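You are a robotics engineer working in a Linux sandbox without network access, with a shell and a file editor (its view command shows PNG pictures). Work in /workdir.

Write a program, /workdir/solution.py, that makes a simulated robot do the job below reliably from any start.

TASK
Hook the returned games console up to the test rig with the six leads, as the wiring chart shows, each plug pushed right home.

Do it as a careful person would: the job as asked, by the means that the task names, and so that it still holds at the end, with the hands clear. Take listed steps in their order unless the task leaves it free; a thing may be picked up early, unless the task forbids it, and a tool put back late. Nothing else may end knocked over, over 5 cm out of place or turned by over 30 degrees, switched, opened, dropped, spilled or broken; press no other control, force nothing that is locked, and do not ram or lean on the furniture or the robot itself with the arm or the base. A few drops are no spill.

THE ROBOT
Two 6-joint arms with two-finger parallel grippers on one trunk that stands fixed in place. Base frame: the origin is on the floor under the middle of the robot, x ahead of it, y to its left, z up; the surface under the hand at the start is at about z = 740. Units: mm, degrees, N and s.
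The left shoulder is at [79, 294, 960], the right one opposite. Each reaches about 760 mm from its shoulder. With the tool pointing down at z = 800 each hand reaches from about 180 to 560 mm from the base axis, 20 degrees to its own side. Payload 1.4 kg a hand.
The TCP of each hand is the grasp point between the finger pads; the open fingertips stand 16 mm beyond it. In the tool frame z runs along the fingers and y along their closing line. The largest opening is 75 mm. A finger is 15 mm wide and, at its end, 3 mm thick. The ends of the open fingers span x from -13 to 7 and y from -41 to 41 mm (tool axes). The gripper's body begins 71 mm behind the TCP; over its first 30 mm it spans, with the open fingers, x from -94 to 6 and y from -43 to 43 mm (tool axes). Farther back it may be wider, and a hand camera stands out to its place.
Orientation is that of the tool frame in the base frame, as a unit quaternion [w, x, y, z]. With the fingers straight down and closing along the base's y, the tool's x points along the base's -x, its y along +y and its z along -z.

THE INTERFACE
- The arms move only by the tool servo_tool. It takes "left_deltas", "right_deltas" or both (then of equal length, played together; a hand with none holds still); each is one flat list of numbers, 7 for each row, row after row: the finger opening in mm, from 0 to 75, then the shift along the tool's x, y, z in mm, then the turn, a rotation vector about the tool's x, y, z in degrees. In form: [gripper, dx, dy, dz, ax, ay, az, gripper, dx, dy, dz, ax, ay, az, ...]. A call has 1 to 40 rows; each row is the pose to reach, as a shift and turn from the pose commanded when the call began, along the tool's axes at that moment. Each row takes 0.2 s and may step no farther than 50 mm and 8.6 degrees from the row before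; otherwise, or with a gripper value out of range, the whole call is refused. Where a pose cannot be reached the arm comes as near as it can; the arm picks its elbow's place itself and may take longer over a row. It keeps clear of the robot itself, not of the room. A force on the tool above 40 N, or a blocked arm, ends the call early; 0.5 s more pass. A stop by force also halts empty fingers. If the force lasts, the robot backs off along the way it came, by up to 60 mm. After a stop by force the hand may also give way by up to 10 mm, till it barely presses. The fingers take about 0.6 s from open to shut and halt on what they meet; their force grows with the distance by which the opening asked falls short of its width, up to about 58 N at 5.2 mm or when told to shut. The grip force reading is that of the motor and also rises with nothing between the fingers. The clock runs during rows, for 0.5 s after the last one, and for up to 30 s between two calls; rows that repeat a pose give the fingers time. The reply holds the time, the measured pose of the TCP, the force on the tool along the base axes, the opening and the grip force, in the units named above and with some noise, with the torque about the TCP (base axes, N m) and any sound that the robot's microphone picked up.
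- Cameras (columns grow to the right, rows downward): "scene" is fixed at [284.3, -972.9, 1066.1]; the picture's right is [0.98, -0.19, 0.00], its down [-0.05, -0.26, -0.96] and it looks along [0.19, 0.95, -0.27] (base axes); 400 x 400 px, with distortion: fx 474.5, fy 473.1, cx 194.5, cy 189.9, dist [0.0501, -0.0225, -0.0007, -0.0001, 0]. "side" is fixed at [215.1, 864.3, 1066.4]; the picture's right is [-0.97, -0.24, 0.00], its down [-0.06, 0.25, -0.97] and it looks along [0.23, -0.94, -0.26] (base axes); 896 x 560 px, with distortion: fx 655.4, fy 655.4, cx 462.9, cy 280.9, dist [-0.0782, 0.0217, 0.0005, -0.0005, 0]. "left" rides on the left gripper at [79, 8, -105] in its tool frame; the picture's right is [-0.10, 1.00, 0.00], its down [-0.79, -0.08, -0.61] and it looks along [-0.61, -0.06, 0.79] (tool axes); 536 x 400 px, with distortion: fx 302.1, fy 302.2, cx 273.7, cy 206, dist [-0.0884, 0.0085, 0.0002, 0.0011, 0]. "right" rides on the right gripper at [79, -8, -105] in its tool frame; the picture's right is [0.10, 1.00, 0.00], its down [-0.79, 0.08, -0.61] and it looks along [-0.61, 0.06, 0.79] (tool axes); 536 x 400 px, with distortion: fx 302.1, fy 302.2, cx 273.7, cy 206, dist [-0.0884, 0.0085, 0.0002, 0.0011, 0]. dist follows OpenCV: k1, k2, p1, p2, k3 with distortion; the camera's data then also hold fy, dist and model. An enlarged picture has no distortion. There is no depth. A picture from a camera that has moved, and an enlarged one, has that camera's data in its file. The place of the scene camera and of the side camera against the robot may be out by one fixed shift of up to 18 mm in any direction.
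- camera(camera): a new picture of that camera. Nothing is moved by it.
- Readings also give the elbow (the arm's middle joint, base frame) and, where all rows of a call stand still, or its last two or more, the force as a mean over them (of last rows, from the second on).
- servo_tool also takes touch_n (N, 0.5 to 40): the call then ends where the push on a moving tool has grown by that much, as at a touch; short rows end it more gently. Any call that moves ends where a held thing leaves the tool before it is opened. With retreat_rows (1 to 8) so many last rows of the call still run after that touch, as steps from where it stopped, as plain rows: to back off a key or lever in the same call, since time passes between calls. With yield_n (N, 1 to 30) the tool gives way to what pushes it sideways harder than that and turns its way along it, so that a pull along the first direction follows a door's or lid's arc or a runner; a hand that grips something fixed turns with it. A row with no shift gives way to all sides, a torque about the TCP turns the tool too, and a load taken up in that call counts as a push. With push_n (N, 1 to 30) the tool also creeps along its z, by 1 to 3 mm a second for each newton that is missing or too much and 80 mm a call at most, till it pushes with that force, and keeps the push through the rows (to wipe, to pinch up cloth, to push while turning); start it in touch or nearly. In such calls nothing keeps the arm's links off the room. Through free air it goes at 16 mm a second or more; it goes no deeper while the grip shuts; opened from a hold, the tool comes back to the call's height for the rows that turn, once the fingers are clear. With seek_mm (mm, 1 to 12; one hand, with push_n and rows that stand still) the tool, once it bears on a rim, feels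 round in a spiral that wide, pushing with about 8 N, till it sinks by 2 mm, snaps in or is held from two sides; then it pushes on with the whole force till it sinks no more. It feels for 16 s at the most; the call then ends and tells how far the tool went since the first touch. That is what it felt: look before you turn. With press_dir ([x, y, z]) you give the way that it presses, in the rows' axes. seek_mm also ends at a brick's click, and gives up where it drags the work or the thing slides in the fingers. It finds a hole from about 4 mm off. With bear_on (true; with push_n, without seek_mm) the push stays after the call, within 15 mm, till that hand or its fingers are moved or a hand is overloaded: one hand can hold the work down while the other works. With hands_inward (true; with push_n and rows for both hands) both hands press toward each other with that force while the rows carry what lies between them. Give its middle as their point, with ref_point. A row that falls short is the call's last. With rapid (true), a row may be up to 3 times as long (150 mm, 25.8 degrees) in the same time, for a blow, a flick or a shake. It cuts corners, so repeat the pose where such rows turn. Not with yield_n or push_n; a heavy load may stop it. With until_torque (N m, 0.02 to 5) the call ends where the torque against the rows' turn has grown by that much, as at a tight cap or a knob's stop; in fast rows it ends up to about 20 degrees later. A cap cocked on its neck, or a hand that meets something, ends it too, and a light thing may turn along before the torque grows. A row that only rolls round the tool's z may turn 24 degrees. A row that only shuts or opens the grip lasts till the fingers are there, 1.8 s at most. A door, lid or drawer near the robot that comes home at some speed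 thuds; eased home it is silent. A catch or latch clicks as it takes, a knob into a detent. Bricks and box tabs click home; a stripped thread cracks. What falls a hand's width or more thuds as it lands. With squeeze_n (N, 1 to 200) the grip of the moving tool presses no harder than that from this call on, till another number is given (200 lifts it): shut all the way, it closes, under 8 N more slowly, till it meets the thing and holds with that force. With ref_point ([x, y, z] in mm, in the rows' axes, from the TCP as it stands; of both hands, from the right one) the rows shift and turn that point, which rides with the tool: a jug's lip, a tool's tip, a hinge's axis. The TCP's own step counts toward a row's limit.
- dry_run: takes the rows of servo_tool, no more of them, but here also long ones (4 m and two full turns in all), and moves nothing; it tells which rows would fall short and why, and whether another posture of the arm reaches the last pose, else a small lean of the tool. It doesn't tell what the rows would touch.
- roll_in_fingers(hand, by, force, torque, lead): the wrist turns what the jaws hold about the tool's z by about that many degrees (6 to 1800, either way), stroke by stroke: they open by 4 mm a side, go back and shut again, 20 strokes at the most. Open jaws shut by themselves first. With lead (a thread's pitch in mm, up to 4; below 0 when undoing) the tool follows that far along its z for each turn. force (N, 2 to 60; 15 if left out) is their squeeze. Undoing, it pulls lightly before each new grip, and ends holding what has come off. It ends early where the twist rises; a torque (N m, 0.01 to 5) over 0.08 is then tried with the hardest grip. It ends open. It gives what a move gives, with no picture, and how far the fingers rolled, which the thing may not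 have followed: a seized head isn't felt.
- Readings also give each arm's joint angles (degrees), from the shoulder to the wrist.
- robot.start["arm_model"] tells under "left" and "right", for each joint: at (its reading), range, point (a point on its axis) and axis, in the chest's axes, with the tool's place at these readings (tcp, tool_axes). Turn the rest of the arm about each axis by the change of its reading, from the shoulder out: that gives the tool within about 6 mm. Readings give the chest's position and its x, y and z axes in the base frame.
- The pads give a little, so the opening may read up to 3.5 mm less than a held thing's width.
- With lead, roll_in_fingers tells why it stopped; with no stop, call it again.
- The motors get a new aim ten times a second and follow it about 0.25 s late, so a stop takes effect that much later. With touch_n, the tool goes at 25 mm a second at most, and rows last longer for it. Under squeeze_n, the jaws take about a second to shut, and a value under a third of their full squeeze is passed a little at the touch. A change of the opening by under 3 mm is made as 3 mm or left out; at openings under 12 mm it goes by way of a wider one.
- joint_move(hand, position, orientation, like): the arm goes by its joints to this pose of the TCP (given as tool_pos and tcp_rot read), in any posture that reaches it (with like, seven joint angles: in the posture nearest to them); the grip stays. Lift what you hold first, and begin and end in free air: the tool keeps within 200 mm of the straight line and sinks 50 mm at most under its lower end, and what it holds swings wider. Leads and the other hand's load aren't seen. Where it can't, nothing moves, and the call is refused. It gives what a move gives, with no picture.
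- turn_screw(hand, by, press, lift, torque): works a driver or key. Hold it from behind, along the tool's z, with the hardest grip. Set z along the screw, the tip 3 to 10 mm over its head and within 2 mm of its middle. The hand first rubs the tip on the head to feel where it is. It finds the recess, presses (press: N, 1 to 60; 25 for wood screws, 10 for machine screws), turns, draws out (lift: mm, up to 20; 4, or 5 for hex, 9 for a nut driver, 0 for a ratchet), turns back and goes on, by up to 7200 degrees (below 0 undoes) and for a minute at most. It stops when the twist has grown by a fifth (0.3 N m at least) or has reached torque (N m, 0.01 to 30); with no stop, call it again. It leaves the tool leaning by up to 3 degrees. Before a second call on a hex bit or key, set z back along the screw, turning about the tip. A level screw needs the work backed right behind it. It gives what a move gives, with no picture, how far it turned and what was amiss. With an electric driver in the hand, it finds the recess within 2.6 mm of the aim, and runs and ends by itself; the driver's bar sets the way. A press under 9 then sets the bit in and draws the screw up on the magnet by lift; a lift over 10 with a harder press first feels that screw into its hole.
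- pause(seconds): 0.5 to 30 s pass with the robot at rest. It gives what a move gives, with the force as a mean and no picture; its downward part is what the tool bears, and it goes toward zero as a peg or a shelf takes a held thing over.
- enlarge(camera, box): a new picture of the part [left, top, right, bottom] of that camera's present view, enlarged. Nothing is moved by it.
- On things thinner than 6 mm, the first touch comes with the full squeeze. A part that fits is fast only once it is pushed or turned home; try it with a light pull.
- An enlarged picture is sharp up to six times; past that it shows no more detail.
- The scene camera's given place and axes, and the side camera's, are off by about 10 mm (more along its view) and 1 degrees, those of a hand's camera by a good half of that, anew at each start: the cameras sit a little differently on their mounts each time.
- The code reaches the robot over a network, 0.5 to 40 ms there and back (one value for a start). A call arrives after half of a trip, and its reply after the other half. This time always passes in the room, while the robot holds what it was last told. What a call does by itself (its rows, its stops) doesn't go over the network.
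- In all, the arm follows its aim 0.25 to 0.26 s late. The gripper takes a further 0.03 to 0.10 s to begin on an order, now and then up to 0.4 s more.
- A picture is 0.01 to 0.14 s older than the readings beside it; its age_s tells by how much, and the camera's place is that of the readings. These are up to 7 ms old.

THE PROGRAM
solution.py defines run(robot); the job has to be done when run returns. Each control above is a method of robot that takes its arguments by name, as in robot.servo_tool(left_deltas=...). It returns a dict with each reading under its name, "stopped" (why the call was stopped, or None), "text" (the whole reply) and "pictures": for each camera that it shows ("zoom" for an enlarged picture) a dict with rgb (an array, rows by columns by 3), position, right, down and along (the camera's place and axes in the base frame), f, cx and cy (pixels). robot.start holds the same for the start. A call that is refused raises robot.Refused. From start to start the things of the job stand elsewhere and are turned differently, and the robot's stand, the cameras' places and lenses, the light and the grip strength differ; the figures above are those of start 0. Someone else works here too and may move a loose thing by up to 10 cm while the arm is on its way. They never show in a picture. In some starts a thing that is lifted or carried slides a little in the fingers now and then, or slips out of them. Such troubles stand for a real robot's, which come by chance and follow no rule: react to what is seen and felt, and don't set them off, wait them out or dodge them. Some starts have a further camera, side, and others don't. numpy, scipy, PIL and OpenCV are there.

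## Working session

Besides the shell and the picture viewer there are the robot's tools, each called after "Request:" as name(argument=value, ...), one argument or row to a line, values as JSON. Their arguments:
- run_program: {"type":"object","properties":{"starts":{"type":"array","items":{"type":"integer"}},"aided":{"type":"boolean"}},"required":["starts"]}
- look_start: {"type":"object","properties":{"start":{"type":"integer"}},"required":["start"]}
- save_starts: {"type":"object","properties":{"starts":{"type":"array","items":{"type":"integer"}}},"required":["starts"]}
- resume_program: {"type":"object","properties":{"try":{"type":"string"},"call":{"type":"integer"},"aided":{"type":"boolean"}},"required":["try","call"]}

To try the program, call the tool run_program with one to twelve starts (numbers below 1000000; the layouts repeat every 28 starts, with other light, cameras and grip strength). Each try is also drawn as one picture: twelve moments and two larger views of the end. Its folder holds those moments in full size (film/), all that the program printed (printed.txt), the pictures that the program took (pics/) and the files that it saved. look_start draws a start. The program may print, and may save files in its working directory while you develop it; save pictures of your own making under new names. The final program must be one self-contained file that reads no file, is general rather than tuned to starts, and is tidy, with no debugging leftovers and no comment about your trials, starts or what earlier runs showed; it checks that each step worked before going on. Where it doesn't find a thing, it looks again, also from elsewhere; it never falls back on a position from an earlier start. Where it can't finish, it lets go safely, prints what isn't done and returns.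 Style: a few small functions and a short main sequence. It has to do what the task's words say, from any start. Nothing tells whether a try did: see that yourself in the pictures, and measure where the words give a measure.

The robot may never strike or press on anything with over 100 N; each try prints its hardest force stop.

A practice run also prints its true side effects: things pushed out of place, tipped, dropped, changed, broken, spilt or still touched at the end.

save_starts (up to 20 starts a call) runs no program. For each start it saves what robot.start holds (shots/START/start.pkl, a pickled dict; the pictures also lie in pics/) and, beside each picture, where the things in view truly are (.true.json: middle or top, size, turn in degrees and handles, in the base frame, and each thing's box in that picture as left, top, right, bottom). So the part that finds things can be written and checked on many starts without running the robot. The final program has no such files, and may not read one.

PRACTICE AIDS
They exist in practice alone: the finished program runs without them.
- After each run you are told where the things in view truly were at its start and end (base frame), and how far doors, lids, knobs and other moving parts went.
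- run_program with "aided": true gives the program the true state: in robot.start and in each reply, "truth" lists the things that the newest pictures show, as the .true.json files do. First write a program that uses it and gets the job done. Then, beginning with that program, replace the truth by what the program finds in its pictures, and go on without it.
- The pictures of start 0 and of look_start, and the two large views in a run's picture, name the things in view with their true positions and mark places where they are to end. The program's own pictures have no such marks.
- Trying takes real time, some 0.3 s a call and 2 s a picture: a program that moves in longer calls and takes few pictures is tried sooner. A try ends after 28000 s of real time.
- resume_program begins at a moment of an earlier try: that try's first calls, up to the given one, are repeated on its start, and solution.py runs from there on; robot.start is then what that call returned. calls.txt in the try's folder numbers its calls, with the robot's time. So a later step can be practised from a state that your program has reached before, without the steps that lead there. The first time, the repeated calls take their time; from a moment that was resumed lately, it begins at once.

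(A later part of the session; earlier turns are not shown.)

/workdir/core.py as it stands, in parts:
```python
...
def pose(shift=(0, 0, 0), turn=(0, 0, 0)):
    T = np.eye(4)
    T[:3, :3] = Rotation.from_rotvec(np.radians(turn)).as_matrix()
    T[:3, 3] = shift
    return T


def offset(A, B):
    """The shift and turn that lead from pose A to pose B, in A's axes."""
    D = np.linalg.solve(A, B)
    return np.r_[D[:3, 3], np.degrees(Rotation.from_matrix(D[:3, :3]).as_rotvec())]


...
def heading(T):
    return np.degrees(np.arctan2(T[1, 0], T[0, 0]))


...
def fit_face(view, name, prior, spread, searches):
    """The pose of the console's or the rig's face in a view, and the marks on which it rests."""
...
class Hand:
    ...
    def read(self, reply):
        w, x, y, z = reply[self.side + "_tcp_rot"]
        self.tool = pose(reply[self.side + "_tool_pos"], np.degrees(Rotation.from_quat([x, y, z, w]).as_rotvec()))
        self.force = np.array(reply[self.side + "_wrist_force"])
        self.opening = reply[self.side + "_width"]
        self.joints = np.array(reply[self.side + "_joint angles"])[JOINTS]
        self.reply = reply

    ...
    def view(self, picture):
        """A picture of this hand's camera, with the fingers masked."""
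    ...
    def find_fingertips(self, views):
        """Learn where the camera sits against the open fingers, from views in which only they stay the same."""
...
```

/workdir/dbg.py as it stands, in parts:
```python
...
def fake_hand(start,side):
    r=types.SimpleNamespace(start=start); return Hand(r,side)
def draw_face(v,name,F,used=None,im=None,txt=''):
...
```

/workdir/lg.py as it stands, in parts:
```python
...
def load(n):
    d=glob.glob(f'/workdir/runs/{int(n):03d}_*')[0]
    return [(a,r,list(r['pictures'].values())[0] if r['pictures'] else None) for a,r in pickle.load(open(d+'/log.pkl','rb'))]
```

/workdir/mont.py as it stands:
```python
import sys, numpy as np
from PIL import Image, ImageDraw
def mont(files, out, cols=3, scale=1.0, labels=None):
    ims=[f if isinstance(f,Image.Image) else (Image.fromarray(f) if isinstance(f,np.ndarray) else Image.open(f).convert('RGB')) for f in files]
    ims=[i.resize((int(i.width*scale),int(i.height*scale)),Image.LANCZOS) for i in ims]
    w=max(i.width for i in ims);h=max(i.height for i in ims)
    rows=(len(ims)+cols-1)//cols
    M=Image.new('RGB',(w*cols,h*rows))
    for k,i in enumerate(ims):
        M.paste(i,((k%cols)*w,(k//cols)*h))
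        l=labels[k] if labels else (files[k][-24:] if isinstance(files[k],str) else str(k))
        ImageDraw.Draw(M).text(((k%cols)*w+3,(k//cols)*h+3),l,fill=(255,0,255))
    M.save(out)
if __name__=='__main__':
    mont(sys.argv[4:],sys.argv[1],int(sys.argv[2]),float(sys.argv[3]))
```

Request:
run_program(
  starts=[0,1,2,3,4,5,6,7,8,9,10,11],
)

```text
start 0: the program ran to its end; ended at 25 s after 38 calls; force stops 0; side effects: none; picture: runs/018_start0/film.png
truly, at the start (base frame, mm): black lead middle [297.0, 97.0, 742.0]; black plug middle [279.0, 305.0, 746.0], turned 5.0 degrees; black plug middle [314.0, -110.0, 746.0], turned -175.0 degrees; red lead middle [497.0, 212.0, 742.0]; red plug middle [499.0, 419.0, 746.0], turned -1.0 degrees; red plug middle [495.0, 4.0, 746.0], turned 179.0 degrees; green lead middle [389.0, 202.0, 743.0]; green plug middle [384.0, 370.0, 746.0], turned 1.0 degrees; green plug middle [393.0, 34.0, 746.0], turned -179.0 degrees; white lead middle [349.0, -189.0, 742.0]; white plug middle [354.0, -26.0, 745.0], turned 1.0 degrees; white plug middle [327.0, -351.0, 745.0], turned 169.0 degrees; blue lead middle [467.0, -307.0, 742.0]; blue plug middle [451.0, -99.0, 745.0], turned 4.0 degrees; blue plug middle [483.0, -515.0, 745.0], turned -176.0 degrees; yellow lead middle [384.0, -291.0, 742.0]
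truly, at the end (base frame, mm): black lead middle [297.0, 97.0, 742.0]; black plug middle [279.0, 305.0, 746.0], turned 5.0 degrees; black plug middle [314.0, -110.0, 746.0], turned -175.0 degrees; red lead middle [497.0, 212.0, 742.0]; red plug middle [499.0, 419.0, 746.0], turned -1.0 degrees; red plug middle [495.0, 4.0, 746.0], turned 179.0 degrees; green lead middle [389.0, 202.0, 743.0]; green plug middle [384.0, 370.0, 746.0], turned 1.0 degrees; green plug middle [393.0, 34.0, 746.0], turned -179.0 degrees; white lead middle [349.0, -189.0, 742.0]; white plug middle [354.0, -26.0, 745.0], turned 1.0 degrees; white plug middle [327.0, -351.0, 745.0], turned 169.0 degrees; blue lead middle [467.0, -307.0, 742.0]; blue plug middle [451.0, -99.0, 745.0], turned 4.0 degrees; blue plug middle [483.0, -515.0, 745.0], turned -176.0 degrees; yellow lead middle [384.0, -291.0, 742.0]
[38 25s] ok

start 1: the program ran to its end; ended at 27 s after 38 calls; force stops 0; side effects: none; picture: runs/018_start1/film.png
truly, at the start (base frame, mm): black lead middle [390.0, 245.0, 742.0]; black plug middle [398.0, 453.0, 746.0], turned -3.0 degrees; black plug middle [380.0, 36.0, 746.0], turned -180.0 degrees; red lead middle [493.0, 202.0, 742.0]; red plug middle [500.0, 409.0, 746.0], turned -2.0 degrees; red plug middle [487.0, -6.0, 746.0], turned 178.0 degrees; green lead middle [392.0, 174.0, 744.0]; green plug middle [358.0, 338.0, 746.0], turned 10.0 degrees; green plug middle [429.0, 11.0, 746.0], turned -168.0 degrees; white lead middle [352.0, -210.0, 742.0]; white plug middle [345.0, -47.0, 745.0], turned 3.0 degrees; white plug middle [359.0, -374.0, 745.0], turned -177.0 degrees; blue lead middle [482.0, -342.0, 742.0]; blue plug middle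 [471.0, -134.0, 745.0], turned 3.0 degrees; blue plug middle [494.0, -550.0, 745.0], turned -177.0 degrees; yellow lead middle [395.0, -248.0, 742.0]
truly, at the end (base frame, mm): black lead middle [390.0, 245.0, 742.0]; black plug middle [398.0, 453.0, 746.0], turned -3.0 degrees; black plug middle [380.0, 36.0, 746.0], turned -180.0 degrees; red lead middle [493.0, 202.0, 742.0]; red plug middle [500.0, 409.0, 746.0], turned -2.0 degrees; red plug middle [487.0, -6.0, 746.0], turned 178.0 degrees; green lead middle [392.0, 174.0, 744.0]; green plug middle [358.0, 338.0, 746.0], turned 10.0 degrees; green plug middle [429.0, 11.0, 746.0], turned -168.0 degrees; white lead middle [352.0, -210.0, 742.0]; white plug middle [345.0, -47.0, 745.0], turned 3.0 degrees; white plug middle [359.0, -374.0, 745.0], turned -177.0 degrees; blue lead middle [482.0, -342.0, 742.0]; blue plug middle [471.0, -134.0, 745.0], turned 3.0 degrees; blue plug middle [494.0, -550.0, 745.0], turned -177.0 degrees; yellow lead middle [395.0, -248.0, 742.0]
[38 27s] ok

start 2: the program ran to its end; ended at 26 s after 38 calls; force stops 0; side effects: none; picture: runs/018_start2/film.png
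truly, at the start (base frame, mm): black lead middle [381.0, 168.0, 742.0]; black plug middle [348.0, 375.0, 746.0], turned 9.0 degrees; black plug middle [413.0, -38.0, 746.0], turned -171.0 degrees; red lead middle [488.0, 165.0, 742.0]; red plug middle [495.0, 373.0, 746.0], turned -2.0 degrees; red plug middle [480.0, -42.0, 746.0], turned 178.0 degrees; green lead middle [336.0, 98.0, 743.0]; green plug middle [323.0, 265.0, 746.0], turned 6.0 degrees; green plug middle [334.0, -70.0, 746.0], turned 176.0 degrees; white lead middle [445.0, -338.0, 742.0]; white plug middle [445.0, -174.0, 745.0], turned 0.0 degrees; white plug middle [445.0, -501.0, 745.0], turned -180.0 degrees; blue lead middle [495.0, -358.0, 742.0]; blue plug middle [486.0, -150.0, 745.0], turned 3.0 degrees; blue plug middle [505.0, -567.0, 745.0], turned -177.0 degrees; yellow lead middle [354.0, -326.0, 742.0]
truly, at the end (base frame, mm): black lead middle [381.0, 168.0, 742.0]; black plug middle [348.0, 375.0, 746.0], turned 9.0 degrees; black plug middle [413.0, -38.0, 746.0], turned -171.0 degrees; red lead middle [488.0, 165.0, 742.0]; red plug middle [495.0, 373.0, 746.0], turned -2.0 degrees; red plug middle [480.0, -42.0, 746.0], turned 178.0 degrees; green lead middle [336.0, 98.0, 743.0]; green plug middle [323.0, 265.0, 746.0], turned 6.0 degrees; green plug middle [334.0, -70.0, 746.0], turned 176.0 degrees; white lead middle [445.0, -338.0, 742.0]; white plug middle [445.0, -174.0, 745.0], turned 0.0 degrees; white plug middle [445.0, -501.0, 745.0], turned -180.0 degrees; blue lead middle [495.0, -358.0, 742.0]; blue plug middle [486.0, -150.0, 745.0], turned 3.0 degrees; blue plug middle [505.0, -567.0, 745.0], turned -177.0 degrees; yellow lead middle [354.0, -326.0,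 742.0]
[38 26s] ok

start 3: the program ran to its end; ended at 26 s after 38 calls; force stops 0; side effects: none; picture: runs/018_start3/film.png
truly, at the start (base frame, mm): black lead middle [360.0, 193.0, 742.0]; black plug middle [358.0, 402.0, 746.0], turned 1.0 degrees; black plug middle [362.0, -16.0, 746.0], turned -179.0 degrees; red lead middle [469.0, 283.0, 742.0]; red plug middle [460.0, 490.0, 746.0], turned 2.0 degrees; red plug middle [478.0, 76.0, 746.0], turned -178.0 degrees; green lead middle [441.0, 241.0, 743.0]; green plug middle [454.0, 409.0, 746.0], turned -4.0 degrees; green plug middle [427.0, 74.0, 746.0], turned 176.0 degrees; white lead middle [445.0, -238.0, 742.0]; white plug middle [445.0, -74.0, 745.0], turned 0.0 degrees; white plug middle [445.0, -401.0, 745.0], turned -180.0 degrees; blue lead middle [485.0, -212.0, 742.0]; blue plug middle [479.0, -3.0, 745.0], turned 2.0 degrees; blue plug middle [492.0, -420.0, 745.0], turned -178.0 degrees; yellow lead middle [322.0, -178.0, 742.0]
truly, at the end (base frame, mm): black lead middle [360.0, 193.0, 742.0]; black plug middle [358.0, 402.0, 746.0], turned 1.0 degrees; black plug middle [362.0, -16.0, 746.0], turned -179.0 degrees; red lead middle [469.0, 283.0, 742.0]; red plug middle [460.0, 490.0, 746.0], turned 2.0 degrees; red plug middle [478.0, 76.0, 746.0], turned -178.0 degrees; green lead middle [441.0, 241.0, 743.0]; green plug middle [454.0, 409.0, 746.0], turned -4.0 degrees; green plug middle [427.0, 74.0, 746.0], turned 176.0 degrees; white lead middle [445.0, -238.0, 742.0]; white plug middle [445.0, -74.0, 745.0], turned 0.0 degrees; white plug middle [445.0, -401.0, 745.0], turned -180.0 degrees; blue lead middle [485.0, -212.0, 742.0]; blue plug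 middle [479.0, -3.0, 745.0], turned 2.0 degrees; blue plug middle [492.0, -420.0, 745.0], turned -178.0 degrees; yellow lead middle [322.0, -178.0, 742.0]
[38 26s] ok

start 4: the program ran to its end; ended at 26 s after 38 calls; force stops 0; side effects: none; picture: runs/018_start4/film.png
truly, at the start (base frame, mm): black lead middle [349.0, 18.0, 742.0]; black plug middle [385.0, 223.0, 746.0], turned -10.0 degrees; black plug middle [312.0, -188.0, 746.0], turned 170.0 degrees; red lead middle [485.0, 141.0, 742.0]; red plug middle [491.0, 348.0, 746.0], turned -2.0 degrees; red plug middle [478.0, -67.0, 746.0], turned 178.0 degrees; green lead middle [406.0, 120.0, 743.0]; green plug middle [425.0, 287.0, 746.0], turned -7.0 degrees; green plug middle [386.0, -47.0, 746.0], turned 173.0 degrees; white lead middle [378.0, -389.0, 742.0]; white plug middle [378.0, -225.0, 745.0], turned 0.0 degrees; white plug middle [379.0, -552.0, 745.0], turned -180.0 degrees; blue lead middle [483.0, -430.0, 742.0]; blue plug middle [473.0, -221.0, 745.0], turned 3.0 degrees; blue plug middle [494.0, -638.0, 745.0], turned -177.0 degrees; yellow lead middle [323.0, -297.0, 744.0]
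truly, at the end (base frame, mm): black lead middle [349.0, 18.0, 742.0]; black plug middle [385.0, 223.0, 746.0], turned -10.0 degrees; black plug middle [312.0, -188.0, 746.0], turned 170.0 degrees; red lead middle [485.0, 141.0, 742.0]; red plug middle [491.0, 348.0, 746.0], turned -2.0 degrees; red plug middle [478.0, -67.0, 746.0], turned 178.0 degrees; green lead middle [406.0, 120.0, 743.0]; green plug middle [425.0, 287.0, 746.0], turned -7.0 degrees; green plug middle [386.0, -47.0, 746.0], turned 173.0 degrees; white lead middle [378.0, -389.0, 742.0]; white plug middle [378.0, -225.0, 745.0], turned 0.0 degrees; white plug middle [379.0, -552.0, 745.0], turned -180.0 degrees; blue lead middle [483.0, -430.0, 742.0]; blue plug middle [473.0, -221.0, 745.0], turned 3.0 degrees; blue plug middle [494.0, -638.0, 745.0], turned -177.0 degrees; yellow lead middle [323.0, -297.0, 744.0]
[38 26s] ok

start 5: the program ran to its end; ended at 26 s after 38 calls; force stops 0; side effects: none; picture: runs/018_start5/film.png
truly, at the start (base frame, mm): black lead middle [384.0, 27.0, 742.0]; black plug middle [409.0, 234.0, 746.0], turned -7.0 degrees; black plug middle [356.0, -180.0, 746.0], turned 171.0 degrees; red lead middle [484.0, 124.0, 742.0]; red plug middle [490.0, 331.0, 746.0], turned -2.0 degrees; red plug middle [478.0, -84.0, 746.0], turned 178.0 degrees; green lead middle [445.0, 102.0, 743.0]; green plug middle [445.0, 270.0, 746.0], turned 0.0 degrees; green plug middle [445.0, -66.0, 746.0], turned -180.0 degrees; white lead middle [314.0, -279.0, 742.0]; white plug middle [276.0, -120.0, 745.0], turned 14.0 degrees; white plug middle [353.0, -438.0, 745.0], turned -166.0 degrees; blue lead middle [406.0, -293.0, 745.0]; blue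 plug middle [350.0, -93.0, 746.0], turned 14.0 degrees; blue plug middle [471.0, -490.0, 745.0], turned -163.0 degrees; yellow lead middle [405.0, -388.0, 742.0]
truly, at the end (base frame, mm): black lead middle [384.0, 27.0, 742.0]; black plug middle [409.0, 234.0, 746.0], turned -7.0 degrees; black plug middle [356.0, -180.0, 746.0], turned 171.0 degrees; red lead middle [484.0, 124.0, 742.0]; red plug middle [490.0, 331.0, 746.0], turned -2.0 degrees; red plug middle [478.0, -84.0, 746.0], turned 178.0 degrees; green lead middle [445.0, 102.0, 743.0]; green plug middle [445.0, 270.0, 746.0], turned 0.0 degrees; green plug middle [445.0, -66.0, 746.0], turned -180.0 degrees; white lead middle [314.0, -279.0, 742.0]; white plug middle [276.0, -120.0, 745.0], turned 14.0 degrees; white plug middle [353.0, -438.0, 745.0], turned -166.0 degrees; blue lead middle [406.0, -293.0, 745.0]; blue plug middle [350.0, -93.0, 746.0], turned 14.0 degrees; blue plug middle [471.0, -490.0, 745.0], turned -163.0 degrees; yellow lead middle [405.0, -388.0, 742.0]
[38 26s] ok

start 6: the program ran to its end; ended at 26 s after 38 calls; force stops 0; side effects: none; picture: runs/018_start6/film.png
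truly, at the start (base frame, mm): black lead middle [326.0, 152.0, 742.0]; black plug middle [280.0, 354.0, 746.0], turned 11.0 degrees; black plug middle [374.0, -49.0, 746.0], turned -174.0 degrees; red lead middle [487.0, 211.0, 742.0]; red plug middle [495.0, 418.0, 746.0], turned -2.0 degrees; red plug middle [478.0, 3.0, 746.0], turned 178.0 degrees; green lead middle [316.0, 61.0, 744.0]; green plug middle [378.0, 217.0, 746.0], turned -21.0 degrees; green plug middle [250.0, -93.0, 746.0], turned 157.0 degrees; white lead middle [445.0, -288.0, 742.0]; white plug middle [445.0, -124.0, 745.0], turned 0.0 degrees; white plug middle [445.0, -451.0, 745.0], turned -180.0 degrees; blue lead middle [491.0, -309.0, 742.0]; blue plug middle [488.0, -100.0, 745.0], turned 1.0 degrees; blue plug middle [495.0, -517.0, 745.0], turned -179.0 degrees; yellow lead middle [352.0, -300.0, 742.0]
truly, at the end (base frame, mm): black lead middle [326.0, 152.0, 742.0]; black plug middle [280.0, 354.0, 746.0], turned 11.0 degrees; black plug middle [374.0, -49.0, 746.0], turned -174.0 degrees; red lead middle [487.0, 211.0, 742.0]; red plug middle [495.0, 418.0, 746.0], turned -2.0 degrees; red plug middle [478.0, 3.0, 746.0], turned 178.0 degrees; green lead middle [316.0, 61.0, 744.0]; green plug middle [378.0, 217.0, 746.0], turned -21.0 degrees; green plug middle [250.0, -93.0, 746.0], turned 157.0 degrees; white lead middle [445.0, -288.0, 742.0]; white plug middle [445.0, -124.0, 745.0], turned 0.0 degrees; white plug middle [445.0, -451.0, 745.0], turned -180.0 degrees; blue lead middle [491.0, -309.0, 742.0]; blue plug middle [488.0, -100.0, 745.0], turned 1.0 degrees; blue plug middle [495.0, -517.0, 745.0], turned -179.0 degrees; yellow lead middle [352.0, -300.0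, 742.0]
[38 26s] ok

start 7: the program ran to its end; ended at 27 s after 38 calls; force stops 0; side effects: none; picture: runs/018_start7/film.png
truly, at the start (base frame, mm): black lead middle [393.0, 290.0, 743.0]; black plug middle [441.0, 494.0, 746.0], turned -13.0 degrees; black plug middle [342.0, 88.0, 747.0], turned 165.0 degrees; red lead middle [365.0, 189.0, 742.0]; red plug middle [362.0, 397.0, 746.0], turned 1.0 degrees; red plug middle [371.0, -18.0, 746.0], turned 180.0 degrees; green lead middle [446.0, 228.0, 743.0]; green plug middle [461.0, 395.0, 746.0], turned -5.0 degrees; green plug middle [431.0, 60.0, 746.0], turned 175.0 degrees; white lead middle [344.0, -181.0, 742.0]; white plug middle [316.0, -20.0, 745.0], turned 10.0 degrees; white plug middle [373.0, -342.0, 745.0], turned -170.0 degrees; blue lead middle [458.0, -240.0, 743.0]; blue plug middle [445.0, -33.0, 745.0], turned 6.0 degrees; blue plug middle [424.0, -440.0, 745.0], turned 157.0 degrees; yellow lead middle [468.0, -326.0, 742.0]
truly, at the end (base frame, mm): black lead middle [393.0, 290.0, 743.0]; black plug middle [441.0, 494.0, 746.0], turned -13.0 degrees; black plug middle [342.0, 88.0, 747.0], turned 165.0 degrees; red lead middle [365.0, 189.0, 742.0]; red plug middle [362.0, 397.0, 746.0], turned 1.0 degrees; red plug middle [371.0, -18.0, 746.0], turned 180.0 degrees; green lead middle [446.0, 228.0, 743.0]; green plug middle [461.0, 395.0, 746.0], turned -5.0 degrees; green plug middle [431.0, 60.0, 746.0], turned 175.0 degrees; white lead middle [344.0, -181.0, 742.0]; white plug middle [316.0, -20.0, 745.0], turned 10.0 degrees; white plug middle [373.0, -342.0, 745.0], turned -170.0 degrees; blue lead middle [458.0, -240.0, 743.0]; blue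 plug middle [445.0, -33.0, 745.0], turned 6.0 degrees; blue plug middle [424.0, -440.0, 745.0], turned 157.0 degrees; yellow lead middle [468.0, -326.0, 742.0]
[38 27s] ok

start 8: the program ran to its end; ended at 25 s after 38 calls; force stops 0; side effects: none; picture: runs/018_start8/film.png
truly, at the start (base frame, mm): black lead middle [339.0, 107.0, 742.0]; black plug middle [379.0, 312.0, 746.0], turned -11.0 degrees; black plug middle [298.0, -98.0, 746.0], turned 169.0 degrees; red lead middle [480.0, 202.0, 742.0]; red plug middle [480.0, 410.0, 746.0], turned 0.0 degrees; red plug middle [480.0, -5.0, 746.0], turned -180.0 degrees; green lead middle [407.0, 211.0, 743.0]; green plug middle [427.0, 378.0, 746.0], turned -7.0 degrees; green plug middle [386.0, 44.0, 746.0], turned 173.0 degrees; white lead middle [360.0, -206.0, 742.0]; white plug middle [344.0, -44.0, 745.0], turned 6.0 degrees; white plug middle [365.0, -370.0, 745.0], turned 178.0 degrees; blue lead middle [506.0, -348.0, 742.0]; blue plug middle [481.0, -141.0, 745.0], turned 7.0 degrees; blue plug middle [532.0, -555.0, 745.0], turned -173.0 degrees; yellow lead middle [406.0, -291.0, 742.0]
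truly, at the end (base frame, mm): black lead middle [339.0, 107.0, 742.0]; black plug middle [379.0, 312.0, 746.0], turned -11.0 degrees; black plug middle [298.0, -98.0, 746.0], turned 169.0 degrees; red lead middle [480.0, 202.0, 742.0]; red plug middle [480.0, 410.0, 746.0], turned 0.0 degrees; red plug middle [480.0, -5.0, 746.0], turned -180.0 degrees; green lead middle [407.0, 211.0, 743.0]; green plug middle [427.0, 378.0, 746.0], turned -7.0 degrees; green plug middle [386.0, 44.0, 746.0], turned 173.0 degrees; white lead middle [360.0, -206.0, 742.0]; white plug middle [344.0, -44.0, 745.0], turned 6.0 degrees; white plug middle [365.0, -370.0, 745.0], turned 178.0 degrees; blue lead middle [506.0, -348.0, 742.0]; blue plug middle [481.0, -141.0, 745.0], turned 7.0 degrees; blue plug middle [532.0, -555.0, 745.0], turned -173.0 degrees; yellow lead middle [406.0, -291.0, 742.0]
[38 25s] ok

start 9: the program ran to its end; ended at 26 s after 38 calls; force stops 0; side effects: none; picture: runs/018_start9/film.png
truly, at the start (base frame, mm): black lead middle [349.0, 215.0, 742.0]; black plug middle [400.0, 417.0, 746.0], turned -16.0 degrees; black plug middle [305.0, 11.0, 746.0], turned 167.0 degrees; red lead middle [507.0, 195.0, 742.0]; red plug middle [506.0, 403.0, 746.0], turned 0.0 degrees; red plug middle [507.0, -12.0, 746.0], turned -180.0 degrees; green lead middle [366.0, 176.0, 744.0]; green plug middle [335.0, 341.0, 747.0], turned 18.0 degrees; green plug middle [373.0, 9.0, 746.0], turned -178.0 degrees; white lead middle [351.0, -226.0, 742.0]; white plug middle [354.0, -63.0, 745.0], turned -1.0 degrees; white plug middle [348.0, -390.0, 745.0], turned 179.0 degrees; blue lead middle [403.0, -286.0, 744.0]; blue plug middle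 [453.0, -86.0, 745.0], turned -20.0 degrees; blue plug middle [357.0, -488.0, 745.0], turned 165.0 degrees; yellow lead middle [404.0, -283.0, 743.0]
truly, at the end (base frame, mm): black lead middle [349.0, 215.0, 742.0]; black plug middle [400.0, 417.0, 746.0], turned -16.0 degrees; black plug middle [305.0, 11.0, 746.0], turned 167.0 degrees; red lead middle [507.0, 195.0, 742.0]; red plug middle [506.0, 403.0, 746.0], turned 0.0 degrees; red plug middle [507.0, -12.0, 746.0], turned -180.0 degrees; green lead middle [366.0, 176.0, 744.0]; green plug middle [335.0, 341.0, 747.0], turned 18.0 degrees; green plug middle [373.0, 9.0, 746.0], turned -178.0 degrees; white lead middle [351.0, -226.0, 742.0]; white plug middle [354.0, -63.0, 745.0], turned -1.0 degrees; white plug middle [348.0, -390.0, 745.0], turned 179.0 degrees; blue lead middle [403.0, -286.0, 744.0]; blue plug middle [453.0, -86.0, 745.0], turned -20.0 degrees; blue plug middle [357.0, -488.0, 745.0], turned 165.0 degrees; yellow lead middle [404.0, -283.0, 743.0]
[38 26s] ok

start 10: the program ran to its end; ended at 25 s after 38 calls; force stops 0; side effects: none; picture: runs/018_start10/film.png
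truly, at the start (base frame, mm): black lead middle [345.0, 245.0, 742.0]; black plug middle [356.0, 454.0, 746.0], turned -3.0 degrees; black plug middle [335.0, 37.0, 746.0], turned 177.0 degrees; red lead middle [492.0, 256.0, 742.0]; red plug middle [499.0, 463.0, 746.0], turned -2.0 degrees; red plug middle [485.0, 48.0, 746.0], turned 178.0 degrees; green lead middle [433.0, 214.0, 743.0]; green plug middle [440.0, 382.0, 746.0], turned -2.0 degrees; green plug middle [426.0, 46.0, 746.0], turned 178.0 degrees; white lead middle [347.0, -212.0, 742.0]; white plug middle [335.0, -49.0, 745.0], turned 4.0 degrees; white plug middle [359.0, -375.0, 745.0], turned -176.0 degrees; blue lead middle [501.0, -290.0, 742.0]; blue plug middle [478.0, -83.0, 745.0], turned 7.0 degrees; blue plug middle [525.0, -497.0, 745.0], turned -173.0 degrees; yellow lead middle [443.0, -263.0, 742.0]
truly, at the end (base frame, mm): black lead middle [345.0, 245.0, 742.0]; black plug middle [356.0, 454.0, 746.0], turned -3.0 degrees; black plug middle [335.0, 37.0, 746.0], turned 177.0 degrees; red lead middle [492.0, 256.0, 742.0]; red plug middle [499.0, 463.0, 746.0], turned -2.0 degrees; red plug middle [485.0, 48.0, 746.0], turned 178.0 degrees; green lead middle [433.0, 214.0, 743.0]; green plug middle [440.0, 382.0, 746.0], turned -2.0 degrees; green plug middle [426.0, 46.0, 746.0], turned 178.0 degrees; white lead middle [347.0, -212.0, 742.0]; white plug middle [335.0, -49.0, 745.0], turned 4.0 degrees; white plug middle [359.0, -375.0, 745.0], turned -176.0 degrees; blue lead middle [501.0, -290.0, 742.0]; blue plug middle [478.0, -83.0, 745.0], turned 7.0 degrees; blue plug middle [525.0, -497.0, 745.0], turned -173.0 degrees; yellow lead middle [443.0, -263.0, 742.0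]
[38 25s] ok

start 11: the program ran to its end; ended at 26 s after 38 calls; force stops 0; side effects: none; picture: runs/018_start11/film.png
truly, at the start (base frame, mm): black lead middle [504.0, 122.0, 742.0]; black plug middle [509.0, 331.0, 746.0], turned -1.0 degrees; black plug middle [500.0, -87.0, 746.0], turned 179.0 degrees; red lead middle [486.0, 299.0, 742.0]; red plug middle [484.0, 507.0, 746.0], turned 1.0 degrees; red plug middle [488.0, 92.0, 746.0], turned -179.0 degrees; green lead middle [387.0, 219.0, 743.0]; green plug middle [381.0, 387.0, 746.0], turned 2.0 degrees; green plug middle [392.0, 51.0, 746.0], turned -178.0 degrees; white lead middle [335.0, -178.0, 742.0]; white plug middle [331.0, -15.0, 745.0], turned 1.0 degrees; white plug middle [338.0, -341.0, 745.0], turned -179.0 degrees; blue lead middle [397.0, -226.0, 742.0]; blue plug middle [456.0, -27.0, 745.0], turned -13.0 degrees; blue plug middle [341.0, -427.0, 745.0], turned 164.0 degrees; yellow lead middle [429.0, -271.0, 744.0]
truly, at the end (base frame, mm): black lead middle [504.0, 122.0, 742.0]; black plug middle [509.0, 331.0, 746.0], turned -1.0 degrees; black plug middle [500.0, -87.0, 746.0], turned 179.0 degrees; red lead middle [486.0, 299.0, 742.0]; red plug middle [484.0, 507.0, 746.0], turned 1.0 degrees; red plug middle [488.0, 92.0, 746.0], turned -179.0 degrees; green lead middle [387.0, 219.0, 743.0]; green plug middle [381.0, 387.0, 746.0], turned 2.0 degrees; green plug middle [392.0, 51.0, 746.0], turned -178.0 degrees; white lead middle [335.0, -178.0, 742.0]; white plug middle [331.0, -15.0, 745.0], turned 1.0 degrees; white plug middle [338.0, -341.0, 745.0], turned -179.0 degrees; blue lead middle [397.0, -226.0, 742.0]; blue plug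 middle [456.0, -27.0, 745.0], turned -13.0 degrees; blue plug middle [341.0, -427.0, 745.0], turned 164.0 degrees; yellow lead middle [429.0, -271.0, 744.0]
[38 26s] ok
```

```bash
cd /workdir && cat > sv.py <<'E'
from dbg import *
import json,glob
def load_rec(path):
    out=[]
    with open(path+'/rec.pkl','rb') as f:
        while True:
            try: out.append(pickle.load(f))
            except EOFError: return out
def unpack(r):
    r=dict(r); r['pictures']={k:dict(p,rgb=cv2.imdecode(np.frombuffer(p['rgb'],np.uint8),1)) for k,p in r.get('pictures',{}).items()}; return r
def survey_views(s):
    rec=load_rec(f'runs/018_start{s}'); st=unpack(rec[0][3]); out={}
    for side in ('left','right'):
        h=fake_hand(st,side); P=[]
        for a,b in zip(rec[1:],rec[2:]):
            if b[1]=='camera' and b[2]['camera']==side: P.append((a[3],unpack(b[3])['pictures'][side]))
        def views():
            V=[]
            for r,p in P: h.read(r); V.append(h.view(p))
            return V
        h.find_fingertips(views()[:6]); out[side]=(h,views())
    return out
def true_plugs(s):
    T={}
    for f in glob.glob(f'shots/{s%28}/pics/*.true.json'):
        for t in json.load(open(f))['things']:
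            if t['name'].endswith('plug'): T[(t['name'].split()[0],tuple(t['centre']))]=t['yaw']+90
            if t['name']=='yellow lead':
                c=np.array(t['corners']); c=c[np.argsort(c[:,1])]
                T[('yellow',tuple(c[0]+[0,-25,0]))]=-90; T[('yellow',tuple(c[-1]+[0,25,0]))]=90
    return T
E
cat > t7.py <<'E'
from sv import *
ims=[]
for s in range(12):
    S=survey_views(s); line=f'{s}:'
    for side,(h,V) in S.items():
        fits=[fit_face(v,'rig',pose((535,-50,774)),(25,100,10,3,3,5),[((160,35),1.5),((6,6),.8),((3,3),.4)]) for v in V[6:]]
        best=max(fits,key=lambda f:len(f[1]))[0]
        con=[fit_face(v,'console',best@pose((-10,0,0)),(12,12,8,3,3,4),[((20,20),1.),((6,6),.8),((3,3),.4)]) for v in V[6:8]]
        line+=f' {side[0]} eye{h.eye_shift.round(1)} rig '+' '.join(f'{F[0,3]:.0f},{F[1,3]:.0f}({len(u)})' for F,u in fits)+f' yaw {heading(best):.1f} con '+' '.join(f'{offset(r[0],F)[[0,1,5]].round(0)}({len(u)})' for (F,u),r in zip(con,fits))+'\n  '
    print(line.rstrip())
    ims.append(S['left'][1][3].rgb.astype(np.uint8))
mont(ims,'tmp/a.png',4,.8)
E
python3 t7.py
```

```text
0: l eye[ 0.4 -6.2  1.5] rig 536,-46(1) 541,-47(23) 542,-41(19) yaw 1.2 con [-4. -4.  2.](18) [-7.  1.  1.](15)
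   r eye[ 2.9 -6.9  7.9] rig 534,-37(15) 538,-40(13) 543,-46(13) yaw -1.0 con [-4.  0.  1.](15) [-3.  0.  1.](12)
1: l eye[1.2 7.8 0.5] rig 535,-48(16) 528,-47(21) 519,-47(20) yaw -2.0 con [-18.   0.   0.](0) [-3.  3. -0.](16)
   r eye[ 7.1  3.2 -2.8] rig 534,-46(17) 534,-47(13) 537,-47(13) yaw -1.4 con [0. 1. 0.](16) [ 4.  2. -0.](15)
2: l eye[ 6.3  1.8 -0.8] rig 537,-97(15) 548,-95(23) 556,-92(26) yaw 2.7 con [ 8.  3. -0.](0) [-11.   3.  -1.](11)
   r eye[-2.9  1.5  2. ] rig 536,49(1) 534,51(3) 530,-95(20) yaw 1.1 con [  -7. -137.   -1.](19) [  -5. -142.    0.](19)
3: l eye[-2.2  5.5  6.2] rig 532,1(12) 531,-0(23) 529,2(14) yaw -1.1 con [-15.  -3.   3.](17) [-18.   0.   3.](12)
   r eye[ 3.8  4.2 -0.1] rig 532,4(8) 532,2(21) 532,4(20) yaw 0.3 con [-11.  -3.   2.](18) [-14.  -2.   2.](14)
4: l eye[3.  4.  0.2] rig 542,-148(20) 542,-145(5) 554,-140(20) yaw 2.3 con [-16.  -4.   3.](16) [-10.  -5.   2.](3)
   r eye[-0.9  2.1 -0.3] rig 518,-8(2) 533,-146(7) 542,-148(19) yaw -1.9 con [  -2. -141.    1.](20) [-9. -6.  3.](18)
5: l eye[-2.6 -1.   3.3] rig 532,-147(16) 527,-146(9) 522,-146(16) yaw -1.2 con [-26.   5.  -1.](13) [-21.   7.   1.](2)
   r eye[ 2.3  5.2 -0.4] rig 518,56(2) 545,-144(5) 540,-151(16) yaw -0.8 con [   4. -189.    1.](18) [-30.   4.  -0.](15)
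6: l eye[-0.4 -5.3 -3.2] rig 544,-40(9) 563,-37(22) 580,-32(19) yaw 6.5 con [0. 2. 0.](17) [-4.  5.  0.](15)
   r eye[ 6.7  2.1 -0.8] rig 535,-35(17) 540,-41(12) 541,92(1) yaw -1.7 con [0. 2. 0.](14) [ 1.  1. -0.](17)
7: l eye[ 0.2 -2.1 -2.2] rig 533,9(16) 536,8(24) 535,4(22) yaw 0.8 con [-9. 11.  2.](16) [-13.  12.   1.](18)
   r eye[-3.9 -3.4  3. ] rig 536,-2(7) 545,-4(21) 554,-0(20) yaw -3.5 con [-7. 10.  2.](17) [-9.  9.  1.](11)
8: l eye[10.1 -0.6 -1.7] rig 535,-58(17) 539,-53(23) 538,-43(18) yaw 0.5 con [-16.  10.   2.](19) [-18.  12.   2.](15)
   r eye[  7.3   0.4 -16.4] rig 537,-28(16) 527,-34(19) 522,-44(8) yaw 3.4 con [-15.  10.   2.](17) [-12.  10.   1.](13)
9: l eye[  6.1   1.3 -13.1] rig 542,-66(15) 547,-55(23) 548,-40(18) yaw 1.3 con [-3.  1. -0.](16) [-3.  3. -0.](14)
   r eye[ 3.3  5.  -2.4] rig 535,-52(18) 527,-47(13) 528,-42(19) yaw 0.6 con [0. 2. 0.](16) [ 4.  1. -1.](16)
10: l eye[ 1.8 -0.8  6. ] rig 541,-14(7) 511,-2(5) 533,11(9) yaw -1.5 con [-19.  26.  -1.](0) [ 8. 15.  5.](0)
   r eye[-7.4  7.6  9.4] rig 528,8(8) 520,7(17) 514,10(21) yaw 2.9 con [ 4.  1. -1.](19) [ 1.  1. -1.](13)
11: l eye[  6.3  -4.1 -11.8] rig 539,-1(14) 549,5(21) 550,13(9) yaw 2.9 con [-1.  2.  1.](12) [-4.  4.  0.](10)
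   r eye[-3.1 -0.4  2. ] rig 534,11(8) 531,7(20) 529,6(20) yaw 0.9 con [-1.  1.  0.](16) [-0.  0. -1.](12)
```

View /workdir/tmp/a.png

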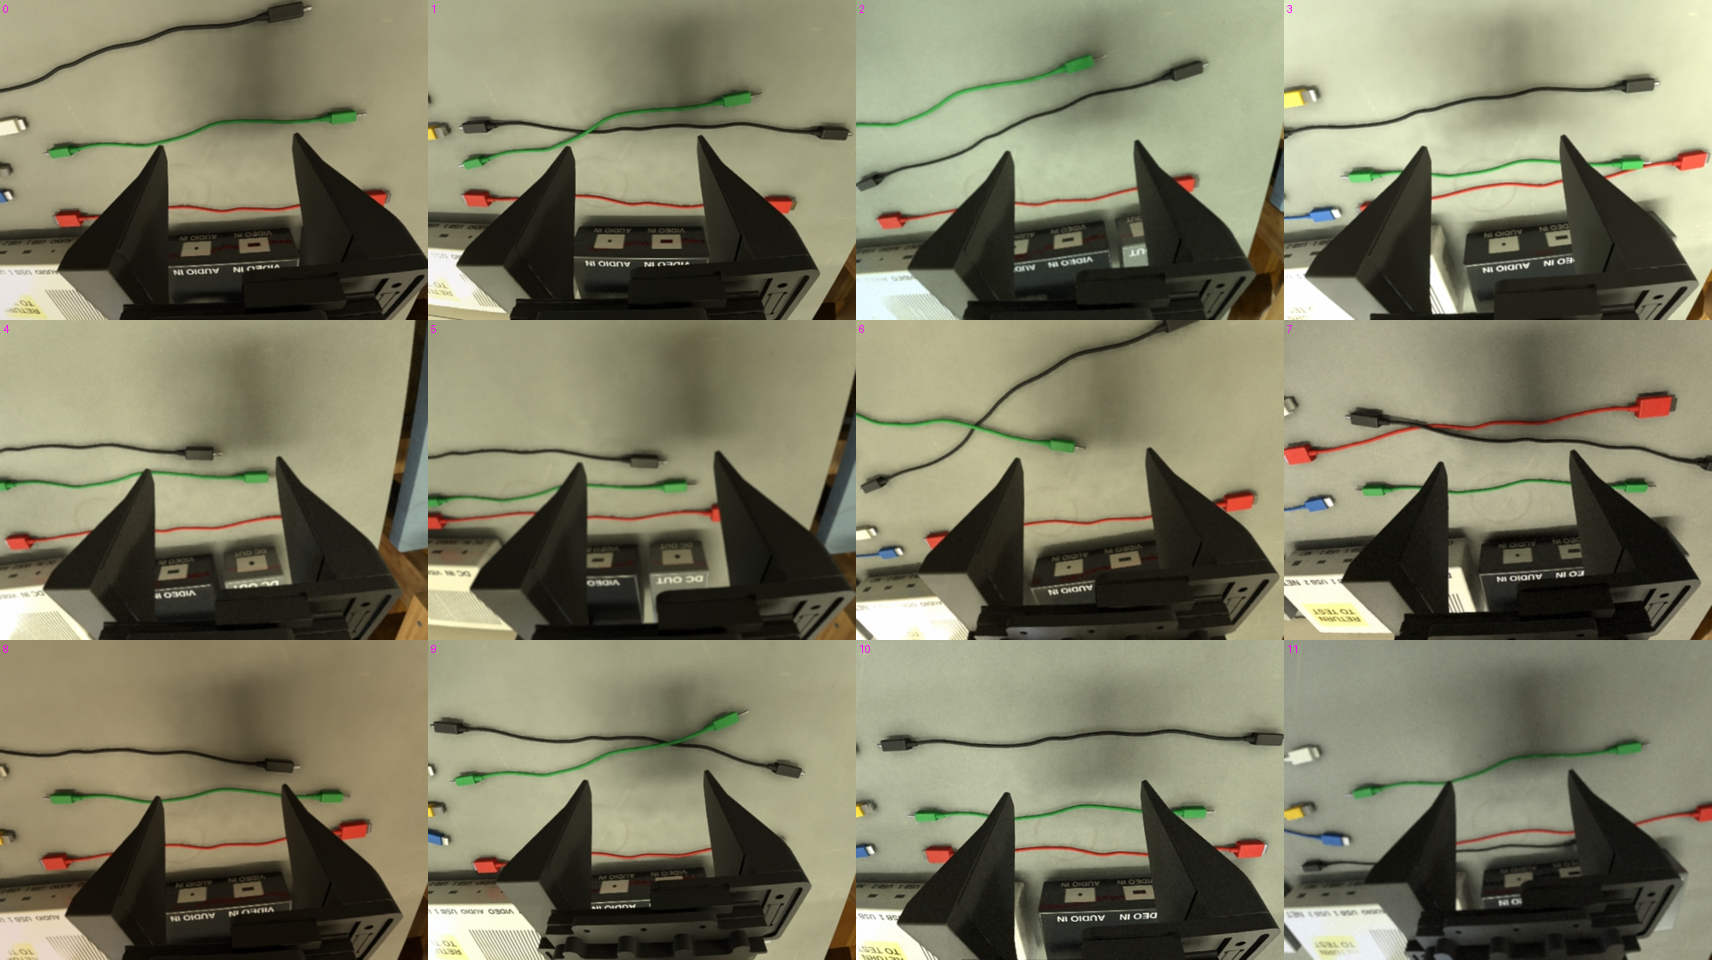

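```bash
cd /workdir && cat > t8.py <<'E'
from sv import *
ims=[]
for s,side,k in ((8,'right',8),(9,'left',7),(10,'left',6),(10,'left',7),(10,'right',7),(11,'left',8),(4,'left',7),(6,'right',8),(6,'left',7)):
    h,V=survey_views(s)[side]; v=V[k]
    F,u=fit_face(v,'rig',pose((535,-50,774)),(25,100,10,3,3,5),[((160,35),1.5),((6,6),.8),((3,3),.4)])
    ims.append(draw_face(v,'rig',F,u,txt=f'{s}{side}')); print(s,side,offset(np.eye(4),h.mount),v.focus,v.centre,v.rgb.shape)
mont(ims,'tmp/a.png',3,1)
E
python3 t8.py
```

```text
8 right [  77.91   -8.19 -101.39  -30.69  -27.74   81.09] [302.1 302.2] [273.7 206. ] (400, 536, 3)
9 left [  79.38    7.57 -104.41  -28.44  -31.46   91.64] [302.1 302.2] [273.7 206. ] (400, 536, 3)
10 left [  79.18    8.16 -104.78  -28.46  -31.25   91.73] [302.1 302.2] [273.7 206. ] (400, 536, 3)
10 left [  79.18    8.16 -104.78  -28.46  -31.25   91.73] [302.1 302.2] [273.7 206. ] (400, 536, 3)
10 right [  78.18   -6.75 -104.77  -30.57  -27.79   80.97] [302.1 302.2] [273.7 206. ] (400, 536, 3)
11 left [  79.32    8.05 -104.68  -28.4   -31.42   91.75] [302.1 302.2] [273.7 206. ] (400, 536, 3)
4 left [  79.6     7.61 -104.66  -28.52  -31.55   91.73] [302.1 302.2] [273.7 206. ] (400, 536, 3)
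6 right [  78.04   -8.64 -104.73  -30.57  -27.76   81.17] [302.1 302.2] [273.7 206. ] (400, 536, 3)
6 left [  79.19    7.95 -104.63  -28.54  -31.47   91.81] [302.1 302.2] [273.7 206. ] (400, 536, 3)
```

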